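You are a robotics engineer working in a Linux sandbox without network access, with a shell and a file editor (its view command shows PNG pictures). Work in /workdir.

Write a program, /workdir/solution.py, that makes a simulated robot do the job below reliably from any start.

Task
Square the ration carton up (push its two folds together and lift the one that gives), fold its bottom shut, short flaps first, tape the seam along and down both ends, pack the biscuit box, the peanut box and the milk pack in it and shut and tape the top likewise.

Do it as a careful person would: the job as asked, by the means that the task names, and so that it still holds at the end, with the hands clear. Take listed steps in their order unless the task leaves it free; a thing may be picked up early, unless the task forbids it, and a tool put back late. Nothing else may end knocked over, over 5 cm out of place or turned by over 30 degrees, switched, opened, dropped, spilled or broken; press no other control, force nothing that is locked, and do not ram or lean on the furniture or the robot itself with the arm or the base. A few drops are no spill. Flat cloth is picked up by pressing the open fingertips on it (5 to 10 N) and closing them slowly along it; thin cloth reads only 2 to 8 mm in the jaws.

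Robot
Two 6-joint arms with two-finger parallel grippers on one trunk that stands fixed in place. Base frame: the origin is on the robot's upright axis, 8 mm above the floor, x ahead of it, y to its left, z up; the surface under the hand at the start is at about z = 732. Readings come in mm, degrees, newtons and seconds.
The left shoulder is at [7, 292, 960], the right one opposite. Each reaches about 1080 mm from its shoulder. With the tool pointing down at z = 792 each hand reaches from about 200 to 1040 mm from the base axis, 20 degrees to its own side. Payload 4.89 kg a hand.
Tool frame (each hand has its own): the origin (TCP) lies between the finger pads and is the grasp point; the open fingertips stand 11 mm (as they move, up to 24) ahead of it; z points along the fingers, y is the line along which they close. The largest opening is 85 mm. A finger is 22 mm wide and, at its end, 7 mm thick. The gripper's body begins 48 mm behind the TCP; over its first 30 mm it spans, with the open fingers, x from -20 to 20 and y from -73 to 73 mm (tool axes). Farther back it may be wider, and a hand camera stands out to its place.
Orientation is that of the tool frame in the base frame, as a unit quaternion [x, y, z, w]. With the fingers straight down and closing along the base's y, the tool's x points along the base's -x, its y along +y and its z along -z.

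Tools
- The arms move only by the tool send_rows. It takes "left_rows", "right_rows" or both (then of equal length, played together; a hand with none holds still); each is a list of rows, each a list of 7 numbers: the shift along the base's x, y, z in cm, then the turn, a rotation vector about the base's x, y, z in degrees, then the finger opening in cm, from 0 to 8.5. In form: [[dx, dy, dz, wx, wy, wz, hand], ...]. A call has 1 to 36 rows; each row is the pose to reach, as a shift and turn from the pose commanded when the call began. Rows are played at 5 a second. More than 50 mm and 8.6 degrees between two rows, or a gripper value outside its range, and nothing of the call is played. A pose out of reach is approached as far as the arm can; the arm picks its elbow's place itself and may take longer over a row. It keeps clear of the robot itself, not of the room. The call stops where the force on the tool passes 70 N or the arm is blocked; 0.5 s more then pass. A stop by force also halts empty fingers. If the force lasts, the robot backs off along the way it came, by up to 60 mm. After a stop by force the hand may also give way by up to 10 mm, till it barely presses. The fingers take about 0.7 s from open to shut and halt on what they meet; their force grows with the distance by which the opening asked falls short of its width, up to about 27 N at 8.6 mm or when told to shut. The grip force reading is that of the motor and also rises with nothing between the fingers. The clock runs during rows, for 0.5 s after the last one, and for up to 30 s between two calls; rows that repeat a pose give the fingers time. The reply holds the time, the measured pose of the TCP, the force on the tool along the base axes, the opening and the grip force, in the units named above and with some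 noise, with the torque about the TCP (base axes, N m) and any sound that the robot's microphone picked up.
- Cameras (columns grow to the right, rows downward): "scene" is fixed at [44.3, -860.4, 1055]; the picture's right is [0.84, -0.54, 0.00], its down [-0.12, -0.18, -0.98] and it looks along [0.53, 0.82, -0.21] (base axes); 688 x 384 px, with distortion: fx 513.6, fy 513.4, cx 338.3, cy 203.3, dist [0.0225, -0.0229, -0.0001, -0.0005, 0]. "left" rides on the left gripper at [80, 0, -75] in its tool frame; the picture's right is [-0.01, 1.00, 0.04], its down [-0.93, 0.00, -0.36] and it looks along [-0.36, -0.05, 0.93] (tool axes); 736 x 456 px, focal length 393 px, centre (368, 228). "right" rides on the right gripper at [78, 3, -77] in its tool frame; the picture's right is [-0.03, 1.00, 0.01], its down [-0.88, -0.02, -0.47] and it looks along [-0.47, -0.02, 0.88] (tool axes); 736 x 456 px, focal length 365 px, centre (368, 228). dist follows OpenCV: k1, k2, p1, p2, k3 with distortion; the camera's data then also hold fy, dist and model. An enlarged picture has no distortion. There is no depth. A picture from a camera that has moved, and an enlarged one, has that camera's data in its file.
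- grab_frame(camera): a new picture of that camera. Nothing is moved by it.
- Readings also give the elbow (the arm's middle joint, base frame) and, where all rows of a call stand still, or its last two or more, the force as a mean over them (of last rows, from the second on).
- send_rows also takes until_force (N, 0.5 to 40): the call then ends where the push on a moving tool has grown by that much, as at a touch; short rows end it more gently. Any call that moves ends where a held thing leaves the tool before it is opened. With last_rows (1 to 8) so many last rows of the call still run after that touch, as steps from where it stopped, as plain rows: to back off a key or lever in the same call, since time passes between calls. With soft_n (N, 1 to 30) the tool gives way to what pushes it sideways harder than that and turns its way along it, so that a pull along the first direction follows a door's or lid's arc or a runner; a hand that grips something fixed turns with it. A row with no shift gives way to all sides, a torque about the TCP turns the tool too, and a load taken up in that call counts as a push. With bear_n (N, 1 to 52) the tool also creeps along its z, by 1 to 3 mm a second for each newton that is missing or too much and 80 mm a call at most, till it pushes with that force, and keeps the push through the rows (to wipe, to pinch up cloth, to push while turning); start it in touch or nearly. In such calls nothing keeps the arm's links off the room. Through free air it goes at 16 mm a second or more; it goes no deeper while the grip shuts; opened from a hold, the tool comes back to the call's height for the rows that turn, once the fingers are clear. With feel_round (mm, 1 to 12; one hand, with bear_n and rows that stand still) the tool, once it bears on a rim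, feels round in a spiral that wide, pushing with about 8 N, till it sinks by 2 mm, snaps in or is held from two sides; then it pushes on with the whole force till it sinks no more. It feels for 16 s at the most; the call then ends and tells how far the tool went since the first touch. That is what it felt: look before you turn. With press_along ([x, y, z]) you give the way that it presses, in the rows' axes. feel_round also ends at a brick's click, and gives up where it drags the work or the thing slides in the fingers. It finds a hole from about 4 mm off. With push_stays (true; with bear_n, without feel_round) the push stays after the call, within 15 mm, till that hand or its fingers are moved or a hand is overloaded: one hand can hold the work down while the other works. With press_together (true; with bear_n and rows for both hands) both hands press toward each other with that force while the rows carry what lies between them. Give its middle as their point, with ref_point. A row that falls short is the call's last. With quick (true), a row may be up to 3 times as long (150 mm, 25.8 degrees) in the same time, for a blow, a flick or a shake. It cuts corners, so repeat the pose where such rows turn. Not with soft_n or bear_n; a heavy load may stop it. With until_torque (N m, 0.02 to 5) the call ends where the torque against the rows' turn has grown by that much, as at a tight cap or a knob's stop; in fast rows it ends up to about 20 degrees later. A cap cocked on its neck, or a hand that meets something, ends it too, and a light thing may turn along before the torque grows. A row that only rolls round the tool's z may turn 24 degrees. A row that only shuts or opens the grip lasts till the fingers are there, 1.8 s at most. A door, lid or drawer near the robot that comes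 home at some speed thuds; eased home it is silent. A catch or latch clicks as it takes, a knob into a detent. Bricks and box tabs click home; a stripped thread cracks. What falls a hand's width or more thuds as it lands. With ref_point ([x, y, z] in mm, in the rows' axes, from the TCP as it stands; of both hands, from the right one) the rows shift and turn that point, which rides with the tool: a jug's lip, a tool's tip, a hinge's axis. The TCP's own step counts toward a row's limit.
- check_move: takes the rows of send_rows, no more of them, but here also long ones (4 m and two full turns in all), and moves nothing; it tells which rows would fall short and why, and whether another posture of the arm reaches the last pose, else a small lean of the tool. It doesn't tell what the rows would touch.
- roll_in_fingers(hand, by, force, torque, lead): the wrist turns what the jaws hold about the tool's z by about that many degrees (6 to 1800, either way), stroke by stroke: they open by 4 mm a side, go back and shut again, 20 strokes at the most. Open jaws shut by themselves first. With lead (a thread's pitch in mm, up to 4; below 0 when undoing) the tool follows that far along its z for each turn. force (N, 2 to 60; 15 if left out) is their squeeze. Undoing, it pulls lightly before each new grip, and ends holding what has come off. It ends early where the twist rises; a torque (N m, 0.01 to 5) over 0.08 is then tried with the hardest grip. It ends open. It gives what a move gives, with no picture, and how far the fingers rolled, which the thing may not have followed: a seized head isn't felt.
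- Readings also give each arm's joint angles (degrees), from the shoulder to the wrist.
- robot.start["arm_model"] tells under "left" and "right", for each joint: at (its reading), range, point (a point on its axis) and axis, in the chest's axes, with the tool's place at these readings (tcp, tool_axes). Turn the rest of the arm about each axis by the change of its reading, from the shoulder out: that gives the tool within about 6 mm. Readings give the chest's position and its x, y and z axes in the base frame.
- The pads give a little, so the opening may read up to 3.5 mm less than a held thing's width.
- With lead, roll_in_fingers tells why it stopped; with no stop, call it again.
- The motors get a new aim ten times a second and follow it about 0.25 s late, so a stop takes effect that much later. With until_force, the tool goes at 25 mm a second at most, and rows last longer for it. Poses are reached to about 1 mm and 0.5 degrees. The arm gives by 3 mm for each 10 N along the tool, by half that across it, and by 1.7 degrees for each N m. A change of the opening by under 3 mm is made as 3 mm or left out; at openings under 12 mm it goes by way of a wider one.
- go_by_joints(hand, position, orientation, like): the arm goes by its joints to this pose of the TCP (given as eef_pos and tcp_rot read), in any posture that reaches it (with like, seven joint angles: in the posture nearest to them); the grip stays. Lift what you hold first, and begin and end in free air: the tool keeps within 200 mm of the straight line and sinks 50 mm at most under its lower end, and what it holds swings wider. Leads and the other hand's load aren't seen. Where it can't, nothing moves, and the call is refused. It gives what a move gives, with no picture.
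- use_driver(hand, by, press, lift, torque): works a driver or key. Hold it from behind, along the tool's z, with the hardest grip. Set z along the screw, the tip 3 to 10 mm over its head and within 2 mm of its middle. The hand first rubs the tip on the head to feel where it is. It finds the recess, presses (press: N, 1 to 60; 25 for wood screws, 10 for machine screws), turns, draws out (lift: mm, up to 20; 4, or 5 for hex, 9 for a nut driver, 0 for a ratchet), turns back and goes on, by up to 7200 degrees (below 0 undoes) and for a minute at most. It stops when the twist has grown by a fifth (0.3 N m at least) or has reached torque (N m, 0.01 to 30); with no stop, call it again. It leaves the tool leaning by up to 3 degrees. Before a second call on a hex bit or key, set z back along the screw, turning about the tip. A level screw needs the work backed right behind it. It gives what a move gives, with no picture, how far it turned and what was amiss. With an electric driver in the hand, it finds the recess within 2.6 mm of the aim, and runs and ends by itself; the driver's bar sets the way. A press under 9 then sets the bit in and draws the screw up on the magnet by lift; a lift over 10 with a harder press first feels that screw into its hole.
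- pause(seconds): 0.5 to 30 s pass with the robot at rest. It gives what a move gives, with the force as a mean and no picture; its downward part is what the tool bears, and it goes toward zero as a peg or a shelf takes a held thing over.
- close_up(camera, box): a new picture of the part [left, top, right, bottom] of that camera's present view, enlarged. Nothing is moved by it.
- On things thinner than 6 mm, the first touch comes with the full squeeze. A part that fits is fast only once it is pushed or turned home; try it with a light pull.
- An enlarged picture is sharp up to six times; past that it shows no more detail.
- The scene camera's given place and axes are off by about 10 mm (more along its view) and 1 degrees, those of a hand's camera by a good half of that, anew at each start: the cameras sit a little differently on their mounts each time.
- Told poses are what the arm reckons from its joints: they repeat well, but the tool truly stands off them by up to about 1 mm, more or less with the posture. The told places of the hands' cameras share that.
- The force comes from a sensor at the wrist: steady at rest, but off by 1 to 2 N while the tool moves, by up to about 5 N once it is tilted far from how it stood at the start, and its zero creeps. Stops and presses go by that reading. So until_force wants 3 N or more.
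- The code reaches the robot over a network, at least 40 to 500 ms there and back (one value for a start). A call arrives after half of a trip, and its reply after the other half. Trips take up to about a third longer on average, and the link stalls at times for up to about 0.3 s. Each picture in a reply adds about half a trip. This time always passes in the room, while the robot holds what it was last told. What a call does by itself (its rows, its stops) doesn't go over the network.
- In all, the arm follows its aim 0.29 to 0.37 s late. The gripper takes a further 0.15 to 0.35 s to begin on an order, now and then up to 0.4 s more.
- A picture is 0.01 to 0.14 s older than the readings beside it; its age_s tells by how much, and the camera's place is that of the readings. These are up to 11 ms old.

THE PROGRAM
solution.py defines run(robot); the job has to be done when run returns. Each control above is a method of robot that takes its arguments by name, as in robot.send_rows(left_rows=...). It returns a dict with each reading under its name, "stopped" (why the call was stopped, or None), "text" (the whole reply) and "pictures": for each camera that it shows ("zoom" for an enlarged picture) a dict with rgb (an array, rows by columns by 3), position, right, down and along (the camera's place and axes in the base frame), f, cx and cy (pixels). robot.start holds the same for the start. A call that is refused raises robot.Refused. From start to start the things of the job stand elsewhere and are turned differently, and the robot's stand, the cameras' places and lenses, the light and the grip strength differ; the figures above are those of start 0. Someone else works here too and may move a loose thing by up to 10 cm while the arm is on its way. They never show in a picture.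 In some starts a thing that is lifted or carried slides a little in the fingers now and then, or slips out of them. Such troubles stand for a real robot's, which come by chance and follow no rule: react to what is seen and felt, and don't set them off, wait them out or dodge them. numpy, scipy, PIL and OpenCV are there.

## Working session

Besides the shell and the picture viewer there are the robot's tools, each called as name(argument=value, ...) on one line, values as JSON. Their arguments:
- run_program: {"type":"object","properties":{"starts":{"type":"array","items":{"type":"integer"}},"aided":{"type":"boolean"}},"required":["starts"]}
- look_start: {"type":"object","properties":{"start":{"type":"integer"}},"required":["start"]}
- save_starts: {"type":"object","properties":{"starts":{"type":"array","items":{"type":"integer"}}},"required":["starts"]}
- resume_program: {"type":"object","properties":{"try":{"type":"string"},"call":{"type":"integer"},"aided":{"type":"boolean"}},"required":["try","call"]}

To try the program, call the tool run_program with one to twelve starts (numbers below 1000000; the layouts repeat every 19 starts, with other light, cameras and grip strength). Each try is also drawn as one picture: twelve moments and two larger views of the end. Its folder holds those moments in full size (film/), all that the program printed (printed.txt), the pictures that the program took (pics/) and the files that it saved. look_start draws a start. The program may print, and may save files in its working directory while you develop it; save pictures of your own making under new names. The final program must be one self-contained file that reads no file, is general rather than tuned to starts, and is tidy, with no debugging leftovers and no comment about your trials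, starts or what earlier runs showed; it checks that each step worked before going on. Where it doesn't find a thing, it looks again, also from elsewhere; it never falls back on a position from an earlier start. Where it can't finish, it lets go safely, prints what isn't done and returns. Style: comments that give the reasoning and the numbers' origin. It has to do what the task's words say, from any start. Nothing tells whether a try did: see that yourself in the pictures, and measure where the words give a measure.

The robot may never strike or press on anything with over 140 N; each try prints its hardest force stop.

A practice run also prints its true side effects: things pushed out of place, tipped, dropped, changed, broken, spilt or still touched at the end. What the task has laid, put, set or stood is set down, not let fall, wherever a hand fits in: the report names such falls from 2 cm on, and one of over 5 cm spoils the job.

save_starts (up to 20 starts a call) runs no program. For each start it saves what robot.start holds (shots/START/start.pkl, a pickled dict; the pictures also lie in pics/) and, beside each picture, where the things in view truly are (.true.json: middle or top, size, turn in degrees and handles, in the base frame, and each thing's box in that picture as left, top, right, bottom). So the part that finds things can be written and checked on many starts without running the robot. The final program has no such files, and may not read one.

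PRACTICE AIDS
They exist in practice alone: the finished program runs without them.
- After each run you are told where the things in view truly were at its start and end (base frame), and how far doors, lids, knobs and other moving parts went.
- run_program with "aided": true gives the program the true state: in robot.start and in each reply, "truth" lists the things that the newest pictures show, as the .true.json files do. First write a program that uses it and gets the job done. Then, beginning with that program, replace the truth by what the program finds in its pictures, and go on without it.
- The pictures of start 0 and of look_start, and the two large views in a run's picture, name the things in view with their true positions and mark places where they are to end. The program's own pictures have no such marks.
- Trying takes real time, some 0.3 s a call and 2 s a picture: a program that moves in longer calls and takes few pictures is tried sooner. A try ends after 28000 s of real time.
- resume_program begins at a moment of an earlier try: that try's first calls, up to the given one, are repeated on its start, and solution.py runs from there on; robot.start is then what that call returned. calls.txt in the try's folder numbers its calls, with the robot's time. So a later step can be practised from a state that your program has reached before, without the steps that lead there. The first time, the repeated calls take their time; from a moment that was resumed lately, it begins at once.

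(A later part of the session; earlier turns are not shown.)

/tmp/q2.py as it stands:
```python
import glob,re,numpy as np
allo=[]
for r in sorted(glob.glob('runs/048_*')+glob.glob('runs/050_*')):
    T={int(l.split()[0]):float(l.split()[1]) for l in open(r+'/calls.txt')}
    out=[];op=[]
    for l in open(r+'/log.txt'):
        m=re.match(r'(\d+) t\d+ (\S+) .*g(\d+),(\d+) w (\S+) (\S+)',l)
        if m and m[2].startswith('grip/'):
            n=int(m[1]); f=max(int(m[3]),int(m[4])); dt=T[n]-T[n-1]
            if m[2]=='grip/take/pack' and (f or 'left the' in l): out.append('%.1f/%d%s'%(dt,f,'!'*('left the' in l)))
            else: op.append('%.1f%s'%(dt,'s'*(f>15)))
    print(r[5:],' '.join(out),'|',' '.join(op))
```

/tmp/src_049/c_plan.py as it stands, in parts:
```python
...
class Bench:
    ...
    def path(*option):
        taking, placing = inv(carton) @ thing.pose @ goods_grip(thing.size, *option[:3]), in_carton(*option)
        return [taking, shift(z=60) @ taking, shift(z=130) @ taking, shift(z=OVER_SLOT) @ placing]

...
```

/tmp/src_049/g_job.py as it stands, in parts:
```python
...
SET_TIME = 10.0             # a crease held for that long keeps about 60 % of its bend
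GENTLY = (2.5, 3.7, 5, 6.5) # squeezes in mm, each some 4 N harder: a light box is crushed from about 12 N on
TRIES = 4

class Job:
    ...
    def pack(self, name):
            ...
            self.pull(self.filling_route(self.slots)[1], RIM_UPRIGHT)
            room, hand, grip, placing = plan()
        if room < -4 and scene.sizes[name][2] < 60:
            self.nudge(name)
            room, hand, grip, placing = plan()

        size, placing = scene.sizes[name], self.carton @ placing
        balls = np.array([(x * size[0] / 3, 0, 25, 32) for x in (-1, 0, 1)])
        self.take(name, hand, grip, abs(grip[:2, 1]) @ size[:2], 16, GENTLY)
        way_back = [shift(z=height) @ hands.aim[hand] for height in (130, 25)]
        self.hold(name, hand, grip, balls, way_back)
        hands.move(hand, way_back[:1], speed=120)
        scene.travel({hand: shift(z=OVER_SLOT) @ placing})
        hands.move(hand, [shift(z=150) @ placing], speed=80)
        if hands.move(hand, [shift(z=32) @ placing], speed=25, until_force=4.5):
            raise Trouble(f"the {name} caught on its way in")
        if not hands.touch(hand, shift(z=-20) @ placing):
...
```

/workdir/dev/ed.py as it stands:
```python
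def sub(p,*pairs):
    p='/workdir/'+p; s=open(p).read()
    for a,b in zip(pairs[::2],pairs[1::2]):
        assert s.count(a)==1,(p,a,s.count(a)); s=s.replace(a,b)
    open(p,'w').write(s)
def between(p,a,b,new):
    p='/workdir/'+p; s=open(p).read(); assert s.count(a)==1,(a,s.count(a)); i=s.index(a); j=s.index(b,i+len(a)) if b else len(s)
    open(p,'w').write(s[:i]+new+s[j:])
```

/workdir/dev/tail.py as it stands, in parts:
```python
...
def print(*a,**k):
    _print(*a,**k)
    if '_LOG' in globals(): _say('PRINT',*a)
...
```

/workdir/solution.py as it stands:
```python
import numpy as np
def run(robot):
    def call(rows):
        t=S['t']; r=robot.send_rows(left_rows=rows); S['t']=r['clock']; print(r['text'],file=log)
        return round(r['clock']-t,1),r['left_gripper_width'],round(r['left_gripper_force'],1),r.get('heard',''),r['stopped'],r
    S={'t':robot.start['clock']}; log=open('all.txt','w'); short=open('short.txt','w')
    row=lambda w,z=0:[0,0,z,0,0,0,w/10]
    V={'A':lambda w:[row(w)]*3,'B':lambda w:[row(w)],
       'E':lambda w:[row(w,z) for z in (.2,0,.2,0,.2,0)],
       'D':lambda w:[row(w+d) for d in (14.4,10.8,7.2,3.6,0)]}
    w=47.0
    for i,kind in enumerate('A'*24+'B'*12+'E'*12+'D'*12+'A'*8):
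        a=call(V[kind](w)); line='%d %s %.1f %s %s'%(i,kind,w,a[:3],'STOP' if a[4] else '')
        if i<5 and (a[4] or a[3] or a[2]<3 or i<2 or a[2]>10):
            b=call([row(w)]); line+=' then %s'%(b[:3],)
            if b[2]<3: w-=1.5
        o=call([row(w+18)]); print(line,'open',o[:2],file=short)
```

```bash
cd /workdir && sed -i 's/T\[n\]-T\[n-1\]/T[n]-T.get(n-1,0)/' /tmp/q2.py && python3 /tmp/q2.py; grep -v "^right\|^chest\|^left\|^clock" runs/054_start61/all.txt | sort | uniq -c | sort -rn | head -5 | cut -c1-250
```

```text
048_start24 2.0/5 2.2/10 1.7/8 | 2.2s 2.0s 2.0 2.0s 1.9 2.0s 2.0 1.7 1.8 1.7 1.9s 1.9 2.0s 1.9
048_start25 2.2/10 2.0/14 2.0/4 2.9/11 | 2.4s 2.4s 2.0 2.2s 2.1 2.2s 2.0 2.2 2.2 2.0 2.0 2.2s 2.2 2.2s 2.2
048_start26 2.5/4 1.8/9 2.0/10 2.0/7 | 2.2s 2.0s 2.0 2.0s 2.0 1.8 1.8 1.8 1.8 2.0s 2.0
048_start28 2.6/6 1.9/7 2.1/6 | 2.3s 2.2s 2.1 2.0s 1.8 1.8 2.0 2.0 2.1s 1.9
048_start38 1.9/5 1.8/8 1.8/5 1.8/3 1.8/5 2.5/10 | 2.1s 2.2s 2.1 2.1s 2.1 1.9 1.8 2.1 1.9 1.8 1.8 2.0s 1.8
048_start41 1.9/6 1.9/8 2.1/12 1.9/6 | 2.2s 2.1s 2.1 2.2s 2.1 2.3s 2.1 1.9 1.9 1.9 2.3s 2.1 2.1s 2.0
050_start46 1.8/6 1.7/2 1.8/6 1.7/5 1.8/10 | 2.4s 2.2s 1.9 2.0s 1.8 2.0 1.8 1.8 1.6 1.8 2.0s 2.0
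050_start49 2.1/10 1.8/14 1.8/5 | 2.3s 2.0s 2.0 2.0s 1.8 2.1s 2.0 1.8 1.8 1.8 2.0s 2.1 2.0s 1.8
050_start50 1.8/3 1.6/6 1.9/6 1.8/5 | 2.3s 2.2s 2.1 2.0s 2.0 2.0s 2.0 2.0s 2.0 1.6 1.8 1.8 1.9 2.0s 2.1
050_start51 2.1/4 2.3/11 2.1/6 2.4/8 | 2.5s 2.5s 2.3 2.3s 2.1 2.0 2.2 2.1 2.2 2.3s 2.3
050_start52 1.9/6 1.7/5 1.7/10 1.7/8 | 2.2s 1.9s 1.9 1.7s 1.9 2.0s 1.6 1.7 1.5 1.7 1.7 1.9s 1.9 1.9s 1.9
050_start54 2.1/4 2.1/7 2.1/8 3.3/0! 2.1/1 2.5/0! 1.9/4 | 2.8s 2.2s 2.5 2.2s 2.0 2.0 2.1 2.3 2.2 2.0 2.0 2.1 2.2s 2.3 2.3s 2.2
050_start55 2.1/11 1.9/8 1.8/3 1.8/5 1.9/7 | 2.3s 2.2s 1.8 2.1s 1.9 2.2s 2.0 1.8 2.1 1.9 1.9 1.9 2.1s 2.1 2.1s 1.9
050_start58 2.2/4 1.8/5 1.8/9 2.0/6 1.9/5 1.9/7 | 2.2s 2.1s 2.1 2.1s 2.0 2.0s 2.1 1.9 1.7 1.8 2.0 1.8 1.8 2.0s 2.0 2.0s 2.0
050_start59 1.7/6 2.1/6 1.9/7 | 2.2s 2.0s 1.9 1.9s 2.0 1.7 1.7 1.7 1.8s 2.7
050_start61 2.4/0! 2.1/2 1.9/6 1.9/7 1.9/8 | 2.3s 2.1s 2.1 2.1s 2.1 2.2s 2.1 2.0 1.9 1.9 1.9 2.1 1.9 1.9 2.1s 1.9 2.1s 2.1
      1 stopped in row 3 (left hand): the held thing left the tool; the commanded pose is now the measured one
```

```bash
cd /workdir && cat > dev/e22.py <<'E'
import numpy as np
def run(robot):
    def call(w):
        t=S['t']; r=robot.send_rows(right_rows=[[0,0,0,0,0,0,w/10]]); S['t']=r['clock']
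        print(w,round(r['clock']-t,1),r['right_gripper_width'],r['right_gripper_force'],int(bool(r['stopped'])),file=log)
    S={'t':robot.start['clock']}; log=open('all.txt','w')
    for d in np.arange(1,22,.25):
        call(85); call(60); call(round(60-d,2))
    for _ in range(12): call(60.5); call(42.5)
E
cat dev/e22.py > solution.py
```

```text
(no output)
```

resume_program(try="050_start61", call=3)

```text
start 61: the program ran to its end; ended at 454 s after 276 calls; force stops 0; side effects: none; picture: runs/055_start61/film.png
truly, at the start (base frame, mm): ration carton middle [665.0, -163.0, 743.0], turned -117.0 degrees; biscuit box middle [578.0, 8.0, 762.0], turned 9.0 degrees; ration carton inside top [621.0, -141.0, 815.0], turned -117.0 degrees; peanut box middle [635.0, 165.0, 759.0], turned 126.0 degrees; milk pack middle [809.0, 79.0, 789.0], turned 66.0 degrees; ration carton back top flap middle [684.0, -329.0, 752.0], turned to 0.0 degrees (shut 90.0, open 0.0); red tape gun middle [657.0, -584.0, 770.0], turned 63.0 degrees; ration carton back wall middle [603.0, -288.0, 752.0], turned to 178.0 degrees (shut 90.0, open 0.0); ration carton left bottom flap middle [603.0, -93.0, 749.0], turned to 0.0 degrees (shut 90.0, open 0.0); ration carton back bottom flap middle [521.0, -247.0, 752.0], turned to 0.0 degrees (shut 90.0, open 0.0); ration carton front bottom flap middle [584.0, -122.0, 743.0], turned to 0.0 degrees (shut 90.0, open 0.0); ration carton front top flap middle [747.0, -204.0, 743.0], turned to 0.0 degrees (shut 90.0, open 0.0)
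truly, at the end (base frame, mm): ration carton middle [665.0, -163.0, 743.0], turned -117.0 degrees; biscuit box middle [578.0, 8.0, 762.0], turned 9.0 degrees; ration carton inside top [621.0, -141.0, 815.0], turned -117.0 degrees; peanut box middle [635.0, 165.0, 759.0], turned 126.0 degrees; milk pack middle [809.0, 79.0, 789.0], turned 66.0 degrees
truly, parts that move: ration carton back top flap turns from 90 (shut) to 0 (open) degrees: 0 at the start, 0 to 0 on the way, 0 at the end; ration carton back wall turns from 90 (shut) to 0 (open) degrees: 178 at the start, 178 to 178 on the way, 178 at the end; ration carton left bottom flap turns from 90 (shut) to 0 (open) degrees: 0 at the start, 0 to 0 on the way, 0 at the end; ration carton back bottom flap turns from 90 (shut) to 0 (open) degrees: 0 at the start, 0 to 0 on the way, 0 at the end; ration carton front bottom flap turns from 90 (shut) to 0 (open) degrees: 0 at the start, 0 to 0 on the way, 0 at the end; ration carton front top flap turns from 90 (shut) to 0 (open) degrees: 0 at the start, 0 to 0 on the way, 0 at the end
```

```bash
cd /workdir && python3 - <<'E'
import numpy as np
a=np.loadtxt('runs/055_start61/all.txt'); b=a[:-24].reshape(-1,3,5)
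print('at60',np.unique(b[:,1,2],return_counts=True))
print(' '.join('%.2f:%+.1f/%.1f'%(60-r[0],r[2]-r[0],r[1]) for r in b[:,2]))
print(a[-24:,2],a[-24:,1],a[:,4].sum())
E
```

```text
at60 (array([59.9, 60.5]), array([ 7, 77]))
1.00:+1.5/1.1 1.25:+1.8/1.2 1.50:+2.0/1.1 1.75:-1.1/1.8 2.00:-0.9/1.8 2.25:-0.6/1.7 2.50:-0.4/1.7 2.75:-0.1/1.8 3.00:+0.1/1.8 3.25:+0.4/1.8 3.50:-0.2/1.7 3.75:+0.0/1.7 4.00:+0.3/1.6 4.25:+0.5/1.5 4.50:-0.3/1.5 4.75:-0.0/1.6 5.00:+0.2/1.3 5.25:+0.5/1.3 5.50:-0.2/1.6 5.75:+0.0/1.5 6.00:+0.3/1.3 6.25:+0.5/1.3 6.50:-0.3/1.5 6.75:-0.0/1.9 7.00:+0.2/1.3 7.25:+0.5/1.5 7.50:-0.1/1.6 7.75:+0.1/1.5 8.00:+0.4/1.5 8.25:+0.6/1.3 8.50:-0.3/1.5 8.75:-0.0/1.3 9.00:+0.2/1.6 9.25:+0.5/1.5 9.50:-0.1/1.5 9.75:+0.1/1.5 10.00:+0.4/1.5 10.25:+0.6/1.5 10.50:-0.2/1.5 10.75:+0.0/1.5 11.00:+0.3/1.7 11.25:+0.5/1.5 11.50:-0.1/1.5 11.75:+0.1/1.5 12.00:+0.4/1.5 12.25:+0.6/1.5 12.50:-0.2/1.6 12.75:+0.0/1.5 13.00:+0.3/1.5 13.25:+0.5/1.5 13.50:+0.0/1.5 13.75:+0.2/1.5 14.00:+0.5/1.8 14.25:+0.8/1.5 14.50:-0.4/1.5 14.75:-0.1/1.6 15.00:+0.1/1.5 15.25:+0.4/1.5 15.50:+0.0/1.7 15.75:+0.2/1.5 16.00:+0.5/1.5 16.25:+0.8/1.5 16.50:-0.4/1.5 16.75:+0.8/1.5 17.00:+0.1/1.5 17.25:+0.0/1.5 17.50:-0.2/1.5 17.75:+0.0/1.6 18.00:+0.3/1.5 18.25:+0.5/1.5 18.50:-0.3/1.6 18.75:-0.0/2.0 19.00:+0.2/1.9 19.25:+0.5/1.5 19.50:+0.4/1.5 19.75:+0.0/1.5 20.00:+0.3/1.5 20.25:+0.5/1.9 20.50:+0.5/1.5 20.75:-0.4/1.8 21.00:+0.2/1.5 21.25:+0.5/1.6 21.50:-0.1/1.7 21.75:+0.1/1.5
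[60.5 42.3 60.5 42.3 60.5 42.3 60.5 42.3 60.5 42.3 60.5 42.3 60.5 42.3
 60.5 42.3 60.5 42.3 60.5 42.3 60.5 42.3 60.5 42.3] [1.5 1.5 1.5 1.5 1.7 1.6 1.5 1.5 1.7 1.5 1.5 1.5 1.7 1.5 1.7 1.5 1.5 1.5
 1.5 1.6 1.5 1.5 1.7 1.5] 0.0
```

```bash
cd /workdir && cat > dev/e23.py <<'E'
import numpy as np
def run(robot):
    def call(rows,**k):
        t=S['t']; r=robot.send_rows(left_rows=rows,**k); S['t']=r['clock']
        return round(r['clock']-t,1),r['left_gripper_width'],round(r['left_gripper_force'],1),int(bool(r['stopped']))
    S={'t':robot.start['clock']}; log=open('all.txt','w'); rng=np.random.default_rng(1)
    row=lambda w,z=0:[0,0,z,0,0,0,w/10]
    box=47.9
    for i in range(N):
        kind=KINDS[i%len(KINDS)]; s=round(rng.uniform(*RANGE),1); w=box-s; o=round(box+rng.uniform(14,18),1)
        if kind==0: call([row(o)]); a=call([row(w)])
        if kind==1: call([row(o)]); call([row(o,1.)]); a=call([row(w,-1.)]*6)
        if kind==2: o=round(box+rng.uniform(3,5),1); call([row(o)]); a=call([row(w)])
        print(i,kind,box,s,o,*a,file=log)
        if a[3] or a[1]<box-1.1:
            for _ in range(12):
                call([row(box+9)]); b=call([row(box-1.5)])
                if b[2]>3: break
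                box-=1
            box=b[1]; print(i,kind,s,a,'box now',box)
            if box<22: break
E
(cat dev/e23.py; echo "KINDS=[0,1,2]; N=330; RANGE=(0.3,3)") > solution.py
```

```text
(no output)
```

resume_program(try="050_start61", call=295)

```text
start 61: the program ran to its end; ended at 1857 s after 822 calls; force stops 0; side effects: wj biscuits broken; wj biscuits is still touched; picture: runs/056_start61/film.png
truly, at the start (base frame, mm): ration carton middle [665.0, -163.0, 743.0], turned -117.0 degrees; biscuit box middle [578.0, 8.0, 762.0], turned 9.0 degrees; ration carton inside top [621.0, -141.0, 815.0], turned -117.0 degrees; peanut box middle [635.0, 165.0, 759.0], turned 126.0 degrees; milk pack middle [809.0, 79.0, 789.0], turned 66.0 degrees; ration carton back top flap middle [684.0, -329.0, 752.0], turned to 0.0 degrees (shut 90.0, open 0.0); red tape gun middle [657.0, -584.0, 770.0], turned 63.0 degrees; ration carton back wall middle [603.0, -288.0, 752.0], turned to 178.0 degrees (shut 90.0, open 0.0); ration carton left bottom flap middle [603.0, -93.0, 749.0], turned to 0.0 degrees (shut 90.0, open 0.0); ration carton back bottom flap middle [521.0, -247.0, 752.0], turned to 0.0 degrees (shut 90.0, open 0.0); ration carton front bottom flap middle [584.0, -122.0, 743.0], turned to 0.0 degrees (shut 90.0, open 0.0); ration carton front top flap middle [747.0, -204.0, 743.0], turned to 0.0 degrees (shut 90.0, open 0.0)
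truly, at the end (base frame, mm): ration carton middle [622.0, -152.0, 799.0], turned 31.0 degrees; biscuit box middle [575.0, 4.0, 762.0], turned 8.0 degrees; ration carton inside top [659.0, -213.0, 749.0], turned 31.0 degrees; peanut box middle [635.0, 165.0, 759.0], turned 126.0 degrees; milk pack middle [809.0, 79.0, 789.0], turned 66.0 degrees; ration carton front top flap middle [608.0, -128.0, 877.0], turned to -51.1 degrees (shut 90.0, open 0.0); ration carton front bottom flap middle [641.0, -182.0, 743.0], turned to 90.2 degrees (shut 90.0, open 0.0); ration carton right bottom flap middle [722.0, -177.0, 747.0], turned to 89.9 degrees (shut 90.0, open 0.0); ration carton right wall middle [752.0, -158.0, 799.0], turned to 88.5 degrees (shut 90.0, open 0.0); ration carton left bottom flap middle [599.0, -248.0, 747.0], turned to 89.9 degrees (shut 90.0, open 0.0); ration carton right top flap middle [752.0, -158.0, 886.0], turned to 0.0 degrees (shut 90.0, open 0.0); ration carton left wall middle [569.0, -267.0, 799.0], turned to 88.5 degrees (shut 90.0, open 0.0); ration carton back bottom flap middle [680.0, -243.0, 743.0], turned to 90.2 degrees (shut 90.0, open 0.0); ration carton left top flap middle [569.0, -267.0, 886.0], turned to -0.2 degrees (shut 90.0, open 0.0); ration carton back wall middle [699.0, -273.0, 799.0], turned to 91.5 degrees (shut 90.0, open 0.0); ration carton back top flap middle [713.0, -298.0, 876.0], turned to -51.8 degrees (shut 90.0, open 0.0)
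truly, parts that move: ration carton back top flap turns from 90 (shut) to 0 (open) degrees: 0 at the start, -51.8 to 0 on the way, -51.8 at the end; ration carton back wall turns from 90 (shut) to 0 (open) degrees: 178 at the start, 91.5 to 178 on the way, 91.5 at the end; ration carton left bottom flap turns from 90 (shut) to 0 (open) degrees: 0 at the start, 0 to 89.9 on the way, 89.9 at the end; ration carton back bottom flap turns from 90 (shut) to 0 (open) degrees: 0 at the start, 0 to 90.2 on the way, 90.2 at the end; ration carton front bottom flap turns from 90 (shut) to 0 (open) degrees: 0 at the start, 0 to 90.2 on the way, 90.2 at the end; ration carton front top flap turns from 90 (shut) to 0 (open) degrees: 0 at the start, -51.1 to 0 on the way, -51.1 at the end; ration carton right bottom flap turns from 90 (shut) to 0 (open) degrees: 89.9 at the start, 89.9 to 89.9 on the way, 89.9 at the end; ration carton right wall turns from 90 (shut) to 0 (open) degrees: 88.5 at the start, 88.5 to 88.5 on the way, 88.5 at the end
6 0 1.1 (2.2, 48.4, 0.0, 1) box now 41.2
60 0 0.5 (2.9, 49.6, 1.8, 1) box now 41.2
64 1 0.7 (2.4, 40.9, 10.4, 1) box now 41.2
79 1 0.3 (2.2, 46.5, 2.1, 1) box now 40.3
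116 2 0.7 (2.1, 40.0, 0.1, 1) box now 39.5
152 2 0.8 (2.3, 47.6, 0.0, 1) box now 39.2
160 1 1.3 (2.5, 38.9, 0.9, 1) box now 38.4
168 0 1.3 (2.4, 36.7, 0.2, 0) box now 38.1
171 0 1.1 (2.4, 38.1, 0.3, 1) box now 37.2
190 1 0.7 (2.3, 40.9, 2.1, 1) box now 37.2
202 1 1.0 (2.4, 45.9, 0.2, 1) box now 37.2
210 0 1.3 (2.8, 37.2, 3.5, 1) box now 36.7
229 1 1.2 (2.4, 37.5, 2.5, 1) box now 36.7
239 2 0.9 (2.3, 36.7, 2.8, 1) box now 36.4
244 1 0.9 (2.4, 39.2, 1.5, 1) box now 36.4
265 1 0.6 (2.2, 38.4, 1.3, 1) box now 36.4
277 1 0.6 (2.2, 41.7, 1.8, 1) box now 36.4
280 1 0.6 (2.7, 37.5, 1.8, 1) box now 36.4
313 1 0.8 (2.2, 38.9, 1.6, 1) box now 36.4
328 1 0.7 (2.0, 36.7, 2.9, 1) box now 36.4
```

```bash
cd /workdir && cat > /tmp/q3.py <<'E'
import numpy as np,sys
a=np.loadtxt(sys.argv[1]+'/all.txt')
for k in np.unique(a[:,1]):
    for lo in np.arange(0,3.1,.5):
        b=a[(a[:,1]==k)&(a[:,3]>=lo)&(a[:,3]<lo+.5)]
        if len(b): print(int(k),lo,'n',len(b),'long',int((b[:,5]>np.median(a[a[:,1]==k,5])+.55).sum()),'stops',int(b[:,8].sum()),'force',np.percentile(b[:,7],[0,25,50,75,100]).round(1))
E
python3 /tmp/q3.py runs/056_start61
```

```text
0 0.0 n 2 long 0 stops 0 force [3.5 3.5 3.6 3.6 3.6]
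0 0.5 n 20 long 2 stops 1 force [ 1.8  2.9  4.2  5.1 37.9]
0 1.0 n 25 long 6 stops 3 force [0.  4.  4.8 5.7 8.3]
0 1.5 n 17 long 0 stops 0 force [ 4.7  5.5  5.9  7.8 10. ]
0 2.0 n 20 long 0 stops 0 force [ 5.8  7.2  7.9  8.4 11.5]
0 2.5 n 25 long 1 stops 0 force [ 7.7  8.3  8.8 10.2 12.8]
0 3.0 n 1 long 0 stops 0 force [8.8 8.8 8.8 8.8 8.8]
1 0.0 n 4 long 0 stops 1 force [1.6 2.  2.4 3.2 4.3]
1 0.5 n 31 long 3 stops 8 force [ 1.3  2.6  3.6  4.8 10.4]
1 1.0 n 22 long 0 stops 3 force [0.2 4.2 5.5 6.  7.9]
1 1.5 n 14 long 1 stops 0 force [4.2 5.4 6.6 7.5 9.8]
1 2.0 n 17 long 0 stops 0 force [ 5.4  7.3  8.3  9.8 12.6]
1 2.5 n 21 long 1 stops 0 force [ 8.4  9.2 10.7 12.4 15.5]
1 3.0 n 1 long 0 stops 0 force [11. 11. 11. 11. 11.]
2 0.0 n 9 long 0 stops 0 force [1.  1.9 2.  2.8 4. ]
2 0.5 n 16 long 3 stops 3 force [ 0.   2.3  3.1  4.4 36.8]
2 1.0 n 24 long 1 stops 0 force [0.2 4.6 5.6 6.8 8. ]
2 1.5 n 16 long 2 stops 0 force [ 4.   5.3  6.4  7.4 10.5]
2 2.0 n 18 long 0 stops 0 force [ 5.3  7.   7.6  8.8 11.4]
2 2.5 n 25 long 0 stops 0 force [ 6.8  7.7  8.5 10.3 12.7]
2 3.0 n 2 long 0 stops 0 force [10.6 10.7 10.8 10.8 10.9]
```

```bash
cd /workdir && python3 - <<'E'
import sys; sys.path.insert(0,'dev')
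from ed import *
import inspect; print(inspect.signature(sub), inspect.signature(between))
p='src/g_job.py'; s=open(p).read()
s=s.replace('''GENTLY = (2.5, 3.7, 5, 6.5) # squeezes in mm, each some 4 N harder: a light box is crushed from about 12 N on
''','''# Squeezes in mm that give some 10 N. Twice that crushes a box; under 5 N the jaws don't count it as held, and drive on.
SQUEEZE = {"biscuit box": 3.7, "peanut box": 3.7, "milk pack": 4.8}
''')
s=s.replace('16, GENTLY)','16, (SQUEEZE[name], SQUEEZE[name] + 2.5))')
open(p,'w').write(s)
E
grep -n "SQUEEZE\b" src/*.py | head; python3 dev/tabs.py 050_start58 050_start59 050_start61 050_start46 050_start49 050_start50 050_start51 050_start52 050_start54 050_start55 2>&1 | cut -c1-170
```

```text
(p, *pairs) (p, a, b, new)
src/g_job.py:5:SQUEEZE = {"biscuit box": 3.7, "peanut box": 3.7, "milk pack": 4.8}
src/g_job.py:410:        self.take(name, hand, grip, abs(grip[:2, 1]) @ size[:2], 16, (SQUEEZE[name], SQUEEZE[name] + 2.5))
050_start58 ['? mm (-1.00)', '59 mm (0.55)'] ['5.8/22.0 ', '5.0/22.0 5.2/22.0 6.2/22.0 ']
050_start58 ['? mm (-1.00)', '99 mm (0.49)'] ['5.8/22.0 ', '5.1/22.0 5.9/22.0 7.3/22.0 ']
050_start59 ['63 mm (0.74)', '60 mm (0.45)'] ['7.2/22.1 ', '6.5/22.1 7.6/22.5 ']
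050_start59 ['75 mm (0.69)', '99 mm (0.54)'] ['5.9/22.1 ', '6.9/22.1 7.1/22.5 ']
050_start61 ['68 mm (0.55)', '61 mm (0.57)'] ['6.8/22.1 ', '8.0/22.1 8.2/22.1 ']
050_start61 ['95 mm (0.58)', '96 mm (0.52)'] ['5.9/22.1 ', '5.6/22.1 8.0/22.1 ']
050_start46 ['59 mm (0.36)', '21 mm (0.14)'] ['6.9/21.8 ', '8.5/22.2 8.7/22.2 ']
050_start46 ['72 mm (0.10)', '87 mm (0.35)'] ['7.6/22.2 ', '7.2/21.8 7.2/21.8 ']
050_start49 ['60 mm (0.38)', '60 mm (0.44)'] ['5.7/22.0 ', '6.1/22.0 8.3/22.0 ']
050_start49 ['85 mm (0.29)', '99 mm (0.50)'] ['7.6/22.0 ', '5.6/22.0 7.4/22.0 ']
050_start50 ['65 mm (0.44)', '39 mm (0.35)'] ['5.2/22.4 7.3/22.7 ', '3.5/23.2 3.5/23.5 ']
050_start50 ['52 mm (0.27)', '38 mm (0.28)'] ['4.5/22.4 6.3/23.2 ', '3.1/23.2 3.6/23.2 ']
050_start51 ['? mm (-1.00)', '60 mm (0.28)'] ['6.5/21.8 ', '7.5/21.8 9.1/22.2 ']
050_start51 ['21 mm (0.31)', '83 mm (0.34)'] ['7.4/21.8 ', '3.5/21.8 5.0/21.8 5.7/21.8 7.3/21.8 ']
050_start52 ['65 mm (0.51)', '63 mm (0.79)'] ['5.7/22.1 ', '6.4/22.1 7.1/22.4 ']
050_start52 ['? mm (-1.00)', '99 mm (0.90)'] ['5.7/22.1 ', '4.5/22.1 5.6/22.1 7.8/22.1 ']
050_start54 ['59 mm (0.71)', '61 mm (0.51)'] ['5.5/22.0 ', '7.2/22.0 7.5/22.0 ']
050_start54 ['28 mm (0.40)', '99 mm (0.48)'] ['6.6/22.0 ', '3.8/22.0 5.8/22.0 7.5/22.0 ']
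050_start55 ['64 mm (0.53)', '61 mm (0.85)'] ['7.0/22.1 ', '7.8/22.5 8.9/22.9 ']
050_start55 ['87 mm (0.50)', '63 mm (0.80)'] ['7.3/22.1 ', '7.4/22.1 9.4/22.5 ']
```

View /workdir/dev/m.png

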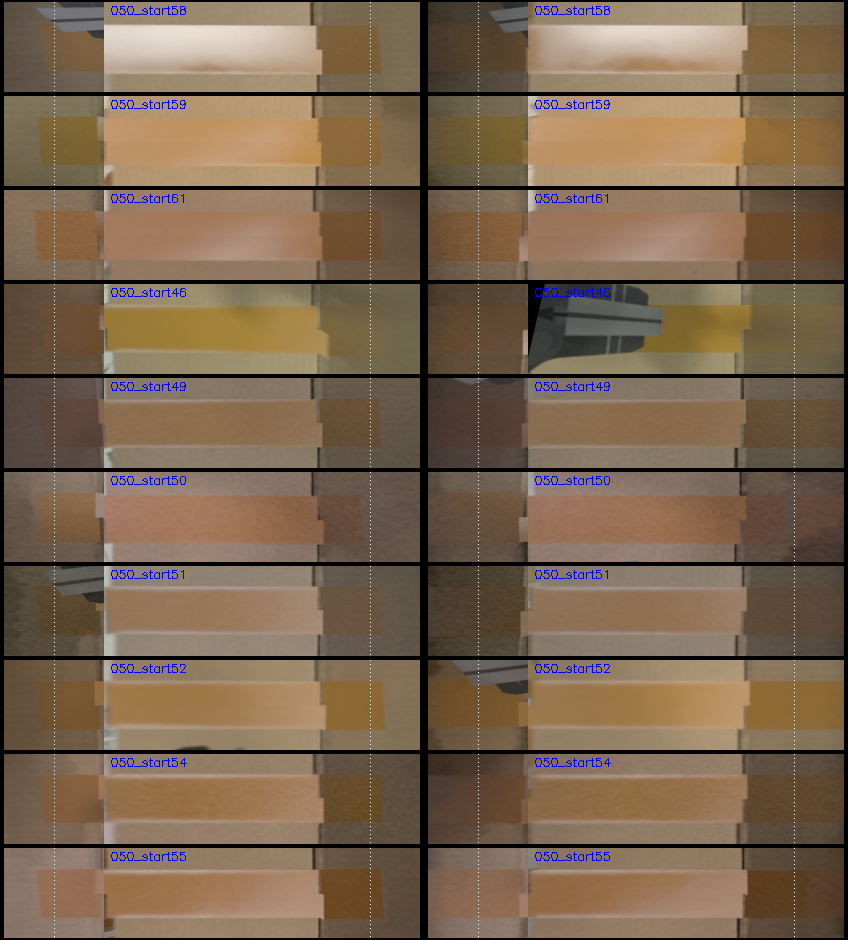

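```bash
cd /workdir && cat src/c_plan.py; grep -h "grip/take/lay" runs/050_*/log.txt | awk '{print $(NF-3)}' | tr '\n' ' '; grep -h "way tape end\|plan B" runs/050_start50/log.txt | head -3
```

```text
# ---------------------------------------------------------------------------------- the planner

ENOUGH = 35.0               # more room than this is no better


def footprint(length, width, z, count=12):
    """An outline with enough points inside it that none of the goods fits between them."""
    return np.vstack([outline(part * length, part * width, z, int(count * part ** 2) + 1) for part in (1, 0.7, 0.4, 0.1)])


CARTON_FOOT = footprint(2 * END, 2 * SIDE, 16)


def tool_with(opening, load=None, balls=None):
    """A hand's balls, with those of a load whose pose in the tool's frame is given."""
    if load is None:
        return hand_balls(opening)
    return np.vstack([hand_balls(opening), np.c_[apply(load, balls[:, :3]), balls[:, 3]]])


class Step:
    """The ways to do one step, the preferred values of each option first. path(*option) gives a few
    key postures. Where a way is poor in itself, limit(*option) is the most that its room counts for."""

    def __init__(self, path, choices, tools, limit=lambda *option: ENOUGH):
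        self.options = list(itertools.product(*choices))
        self.cost = np.array([sum(ranks) for ranks in itertools.product(*(range(len(c)) for c in choices))])
        self.paths = np.array([path(*option) for option in self.options])
        self.limits = np.array([limit(*option) for option in self.options])
        self.tools = tools

    def best(self, frame, blocks):
        """The room that the best way leaves with the work at that frame, and that way. Every tight gap
        counts against a way, so that one which all ways share does not hide the others."""
        poses = frame @ self.paths
        found = gaps({hand: poses[:, :, k] for k, hand in enumerate(self.tools)}, self.tools, blocks, frame[2, 3])
        least = np.vstack([found.reshape(-1, *poses.shape[:2]).min(2), self.limits])
        pick = np.argmax(least.min(0) + np.minimum(least - 10, 0).sum(0) - self.cost)
        return least[:, pick].min(), self.options[pick]


def both(opening):
    return {hand: hand_balls(opening) for hand in HANDS}


def erecting_steps(order):
    """order is 1 where the fold that gives lies at the right hand, else -1."""
    def squaring(aside):
        return shift(y=aside) @ np.array([fold_grip(-9), opened_to(50), opened_to(90), opened_to(135), *off_folds()])[:, ::order]

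    def standing_up(lean, tilt):
        return np.concatenate(quarter_turn(END, TUBE_PROFILE, -1, lean, tilt))[[1, 3, 7, 12, -2, -1], ::order]

    return {"square": Step(squaring, [(0, 15, -15, 30, -30)], both(SHUT)),
            "stand": Step(standing_up, [(0, 10, -10, 20, -20), (35, 45)], both(SQUEEZE_OPENING))}


def turning_step(quarters, ways):
    def over(*option):
        return np.concatenate([np.concatenate(turn_over_parts(k, *option))[[0, 1, 4, 7, 10, 12, -2, -1]] for k in quarters])

    return Step(over, [ways, (0, 12, -12, 24, -24, 36, -36), (33, 45)], both(SQUEEZE_OPENING))


def closing_steps():
    rims = (RIM_INVERTED, RIM_UPRIGHT)

    def short(*option):
        return [shift(z=air) @ np.array(short_flaps_at(rim, angle, *option))
                for rim in rims for angle, air in ((-15, 40), (90, 0), (130, 0))]

    def long(tilt):
        return [long_flaps_at(RIM_INVERTED, -20, tilt), long_flaps_at(RIM_INVERTED, 90, tilt),
                long_flaps_at(RIM_UPRIGHT, -75, tilt), long_flaps_at(RIM_UPRIGHT, 90, tilt)]

    return {"over": turning_step((0, 1), (1, -1)),
            "short": Step(short, [(0, 1), (15, 28, 2, -10), (15, 28, 2, -10)], both(SHUT)),
            "long": Step(long, [(24, 34)], both(SHUT)),
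            "spread": Step(lambda tilt: [spread_at(-25, tilt), spread_at(90, tilt)], [(12, 20, 28)], both(SHUT))}


def taping_steps(slant):
    grip = gun_grip(slant)
    tools = {"left": hand_balls(OPEN), "right": tool_with(HANDLE_SIZE[1], inv(grip), GUN_BALLS)}

    def first(along, azimuth, tilt, elevation):
        return [[straddle(rim, along, azimuth, tilt), gun @ grip] for rim in (RIM_INVERTED, RIM_UPRIGHT)
                for gun in tape_start(rim, elevation)[2:] + [gun_at(HANDOVER, top_of(rim) + 12, elevation)]]

    def second(along, tilt, elevation):
        return [[steady(rim, along, tilt), gun @ grip] for rim in (RIM_INVERTED, RIM_UPRIGHT)
                for gun in (gun_at(AT_WALL, rim, elevation), gun_at(AT_WALL, rim - TAB, elevation), tape_end(rim)[0])]

    # The flatter the gun meets the near end, the harder a weak grip can press the roller on it.
    worth = {26: ENOUGH, 32: 12, 38: 5, BLADE_CLEAR: 1}
    return {"tape end": Step(second, [(-40, -10), (35, 20, 45), list(worth)], tools, lambda *option: worth[option[-1]]),
            "tape start": Step(first, [(80, 55), (0, -20, -35), (28, 18, 36), (86, 81, 91)], tools)}


class Slide:
    """The way to slide a thing with that rim over the table: straight, or round a corner."""
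    DETOURS = np.array(list(itertools.product((0, -20, 20, -45, 45), (0, -20, 20, -45, 45), (0.5, 0.15))))

    def __init__(self, start, rim, period):
        self.start, self.rim, self.period = start, rim, period

    def best(self, frame, blocks):
        """As for a step; the way is a list of poses. Gliding past a thing takes a quarter of the room
        that working beside it does, and it need not keep farther off than it begins."""
        first = np.array([*self.start[:2, 3], yaw_of(self.start)])
        change = np.array([*(frame - self.start)[:2, 3], wrap(yaw_of(frame) - first[2], self.period)])
        if abs(change).max() < 1:
            return ENOUGH, []
        vias = first + self.DETOURS[:, 2:] * change + self.DETOURS * (1, 1, 0)
        ways = np.hstack([np.linspace(first, vias, 6, axis=1), np.linspace(vias, first + change, 8, axis=1)[:, 1:]])
        x, y, yaw = np.moveaxis(ways[..., None], 2, 0)
        flat = x + 1j * y + np.exp(1j * np.radians(yaw)) * (self.rim @ (1, 1j, 0))
        points = np.stack([flat.real, flat.imag, 0 * flat.real + frame[2, 3] + self.rim[:, 2]], -1)
        apart = np.array([block.distance(points).min(2) for block in blocks])
        room = np.minimum(4 * np.maximum(apart, apart - apart[..., :1] + 4)[..., 1:].min((0, 2)), ENOUGH)
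        pick = np.argmax(room - norm(self.DETOURS[:, :2], axis=1) / 15)
        return room[pick], [place(x, y, frame[2, 3], yaw) for x, y, yaw in (first, vias[pick], first + change)]


class Bench:
    """What is known of the table: its height, and that it reaches under all that was found on it."""

    def __init__(self, height, points):
        self.height = height
        self.sides = ConvexHull(np.asarray(points)[:, :2]).equations

    def room(self, points):
        """Enough where all the points are on the table, and fast less where they may hang over."""
        return ENOUGH - 3 * max(0, (points[:, :2] @ self.sides[:, :2].T + self.sides[:, 2]).max())


def room_among(blocks, points):
    return min(block.distance(points).min() for block in blocks)


def choose(candidates, steps, blocks):
    """Of (frame, cost, room for the carton) pick the one whose tightest step has the most room for its cost.
    Returns that room, the frame and the way to do each step."""
    best, worth, names = (-np.inf, None, None), -np.inf, list(steps)
    for frame, cost, room in sorted(candidates, key=lambda c: c[1] - c[2]):
        ways = {}
        for name in list(names):
            if room - cost <= worth:
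                break
            spare, ways[name] = steps[name].best(frame, blocks)
            room = min(room, spare)
            if room - cost <= worth and name != "slide":    # this step will likely rule out the next one too
                names.insert(0, names.pop(names.index(name)))
        if room - cost > worth:
            best, worth = (room, frame, ways), room - cost
    return best


def plan_erecting(bench, flat, order, blocks):
    """Where to square the carton and stand it up: where it lies, or after a short drag."""
    middle, rim = flat @ FLAT_MIDDLE, apply(FLAT_MIDDLE, footprint(*FLAT_SIZE, count=20))
    candidates = [(flat, 0, ENOUGH)]
    for dx, dy, off in itertools.product(range(-100, 201, 20), range(-120, 121, 20), range(-30, 31, 10)):
        there = place(middle[0, 3] + dx, middle[1, 3] + dy, bench.height, off - 90 * order) @ inv(FLAT_MIDDLE)
        # The flaps may hang over the table's edge; the wall that the carton will rest on may not.
        room = min(bench.room(apply(there, np.vstack([outline(LENGTH, 2 * SIDE), (LENGTH / 2 + WIDTH, 0, 0)]))),
                   4 * room_among(blocks, apply(there, rim)))
        if room > 10:
            candidates.append((there, 6 + np.hypot(dx, dy) / 50 + abs(wrap(yaw_of(there) - yaw_of(flat))) / 30, room))
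    return choose(candidates, {**erecting_steps(order), "slide": Slide(flat, rim, 360)}, blocks)


def gun_lift(gun, slant):
    """The right hand's poses over the lying gun's handle and on it."""
    grip = gun @ gun_grip(slant)
    return [shift(z=OVER[1]) @ grip, grip]


def gun_raising(gun, grip, blocks):
    """The right hand's path that stands the gun on its nose, as steeply as there is room for. Held level
    in the air, the heavy roll would twist the handle between the pads."""
    path = np.array([gun @ NOSE @ shift(z=angle / 8) @ turn(Y, angle) @ inv(NOSE) @ grip for angle in range(0, 81, 8)])
    room = np.minimum(*clearance({"right": [path, shift(z=40) @ path]}, {"right": hand_balls(HANDLE_SIZE[1])}, blocks, gun[2, 3]))
    count = max(1, np.argmin(np.append(room >= min(room[0], 12), False)))
    return [*path[:count], shift(z=40) @ path[count - 1]]


def plan_fetching(gun, lie, home, blocks):
    """For a gun that has fallen: the right hand's grip on it once it hangs, and the paths that hoist it and lay it at home."""
    def best(path, frame, *choices):
        room, way = Step(lambda *option: np.array(path(*option))[:, None], choices, {"right": hand_balls(50)}).best(frame, blocks)
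        return room, frame @ np.array(path(*way))

    plans = []
    for roll in (0, 180):
        rooms, paths = zip(best(lambda *way: gun_hoisting(lie, roll, *way), gun, (0, 15, -15, 30, -30, 45, -45), (150, 75, 0, -60)),
                           best(lambda slant: gun_laying(roll, slant), home, (30, 15, 45, 0)))
        plans.append((min(rooms) + sum(rooms) / 10, butt_grip(90, roll), *paths))
    return max(plans, key=lambda plan: plan[0])[1:]


def plan_work(bench, carton, gun, blocks):
    """One place and turn of the carton at which it can be shut, taped and turned over, and
    the slant of the grip on the gun. A steep slant gives the pads the longest hold on the handle."""
    rim, candidates = CARTON_FOOT, []
    for x, y, yaw in itertools.product(range(360, 841, 24), range(-360, 61, 24), range(160, 261, 10)):
        there = place(x, y, bench.height, yaw)
        room = bench.room(apply(there, rim))
        if room > 0:            # its flaps swing out as it turns over
            room = min(room, room_among(blocks, apply(there, np.vstack([footprint(2 * SPAN, 2 * SIDE, 16), outline(340, 2 * SIDE, 150)]))))
        if room > 0:
            candidates.append((there, norm(there[:3, 3] - carton[:3, 3]) / 80, room))
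    steps, best = {**closing_steps(), "slide": Slide(carton, rim, 180)}, (-np.inf, None, None, None)
    for slant in (45, 30, 15, 0):
        reach = 10 + clearance({"right": gun_lift(gun, slant)}, {"right": hand_balls(50)}, [], bench.height).min()
        if reach > best[0] and best[0] < 10:
            room, frame, ways = choose(candidates, {**taping_steps(slant), **steps}, blocks)
            if min(room, reach) > best[0] + 2:
                best = (min(room, reach), frame, ways, slant)
    return best


def plan_drag(route, blocks):
    """The two hands' grip, in the flat's frame, for sliding it along a route."""
    moves = inv(route[0]) @ np.array(route)
    step = Step(lambda *option: moves[:, None] @ drag_grip(*option), [(0, 25, -25, 180, 155, 205, 50, -50), (25, 35)], both(SHUT))
    return drag_grip(*step.best(route[0], blocks)[1])


def best_hand(path, choices, opening, frame, blocks):
    """Which hand does a step alone, the other one being parked: the room, the hand and the way."""
    results = []
    for hand in HANDS:
        step = Step(lambda *option: np.array(path(*option))[:, None], choices, {hand: hand_balls(opening)})
        room, way = step.best(frame, blocks)
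        results.append((room, hand, way))
    return max(results, key=lambda result: result[0] + 5 * (result[1] == "left"))


def plan_pinch(route, rim, blocks):
    """The hand and its grip on a flap for sliding the standing carton along a route. At the top, only
    the short flaps stay upright."""
    moves = inv(route[0]) @ np.array([pose for pose, in refine([[pose] for pose in route[:1] + route], 60, 20)])
    flaps = (90, 270, 0, 180) if rim == RIM_INVERTED else (0, 180)
    _, hand, way = best_hand(lambda *option: moves @ flap_pinch(rim, *option), [flaps, (90, -90), (0, 25, -25)],
                             40, route[0], blocks)
    return hand, flap_pinch(rim, *way)


def plan_packing(thing, end, carton, blocks):
    """For one of the goods: the room, the hand, its grip in the thing's frame and its pose in the carton."""
    def in_carton(azimuth, pitch, offset, side):
        return goods_slot(end, side - azimuth) @ goods_grip(thing.size, azimuth, pitch, offset)

    def path(*option):
        taking, placing = inv(carton) @ thing.pose @ goods_grip(thing.size, *option[:3]), in_carton(*option)
        return [taking, shift(z=60) @ taking, shift(z=130) @ taking, shift(z=OVER_SLOT) @ placing]

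    choices = [(0, 180), (14,), (8,)] if thing.size[2] < 60 else [(0, 180, 90, 270), (0, 15, 28), (0,)]
    room, hand, way = best_hand(path, choices + [(90, -90)], np.median(thing.size) + 8, carton, blocks)
    return room, hand, goods_grip(thing.size, *way[:3]), in_carton(*way)


def opened_carton(frame):
    """The upright carton's body, its spread long flaps and its upright short ones."""
    return [Block(frame, (2 * END, 2 * SIDE, RIM_UPRIGHT + FLAP - SHORT_DROP)),
            Block(frame @ shift(z=RIM_UPRIGHT + 10), (LENGTH, 2 * SIDE + 112, 40))]


class Picking:
    """The step of packing one of the goods from beside the opened carton."""

    def __init__(self, thing, end):
        self.thing, self.end = thing, end

    def best(self, frame, blocks):
        # Its neighbours are as near wherever the carton stands, so only the leaflet counts here.
        tall = [block for block in blocks if block.size[2] > 60 and block is not self.thing]
        return 12 + plan_packing(self.thing, self.end, frame, tall + opened_carton(frame))[0], None


def plan_filling(bench, carton, goods, blocks):
    """The room and the route, if any is needed, to where the gripper can get at all the goods, each given with its slot."""
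    candidates = [(carton, 0, ENOUGH)]
    for dx, dy, yaw in itertools.product(range(-120, 81, 40), range(-160, 161, 40), (0, -30, 30)):
        there = shift(dx, dy) @ carton @ turn(Z, yaw)
        candidates.append((there, 12 + np.hypot(dx, dy) / 20 + abs(yaw) / 10, bench.room(apply(there, CARTON_FOOT))))
    steps = {"slide": Slide(carton, CARTON_FOOT, 360), "spread": closing_steps()["spread"],
             **{end: Picking(thing, end) for thing, end in goods}}
    room, _, ways = choose(candidates, steps, blocks)
    return room, ways["slide"]


def plan_nudge(bench, box, end, carton, blocks):
    """Where to drag a box that lies too near to something for the fingers: the hand, its pose on the box and the route."""
    def packing(frame, others):
        return 12 + plan_packing(Block(frame, box.size), end, carton, others)[0], None

    rim, candidates = footprint(*box.size[:2], 16), []
    for far, azimuth in itertools.product((25, 50, 80, 120), range(0, 360, 30)):
        there = box.pose @ shift(far * cosd(azimuth), far * sind(azimuth))
        candidates.append((there, far / 10, bench.room(apply(there, rim))))
    route = choose(candidates, {"slide": Slide(box.pose, rim, 360), "pack": types.SimpleNamespace(best=packing)}, blocks)[2]["slide"]
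    moves = inv(box.pose) @ np.array([shift(z=OVER[0]) @ box.pose, *route])
    _, hand, way = best_hand(lambda *option: moves @ box_drag(box.size, *option), [range(0, 360, 45), (0, 25, 45, -25)],
                             SHUT, box.pose, blocks)
    return hand, box_drag(box.size, *way), route

g0,44 g0,44 g0,45 g0,45 g0,22 g0,22 g0,22 g0,22 g0,39 g0,39 g0,26 g0,27 g0,41 g0,41 g0,40 g0,39 g0,25 g0,26 g0,33 g0,33 g0,44 g0,43 129 # plan B 1 (528.0 -168.0 734.4 -160.0) 15
203 # way tape end (-40, 35, 44.0) 1
266 # way tape end (-40, 35, 44.0) 1
```

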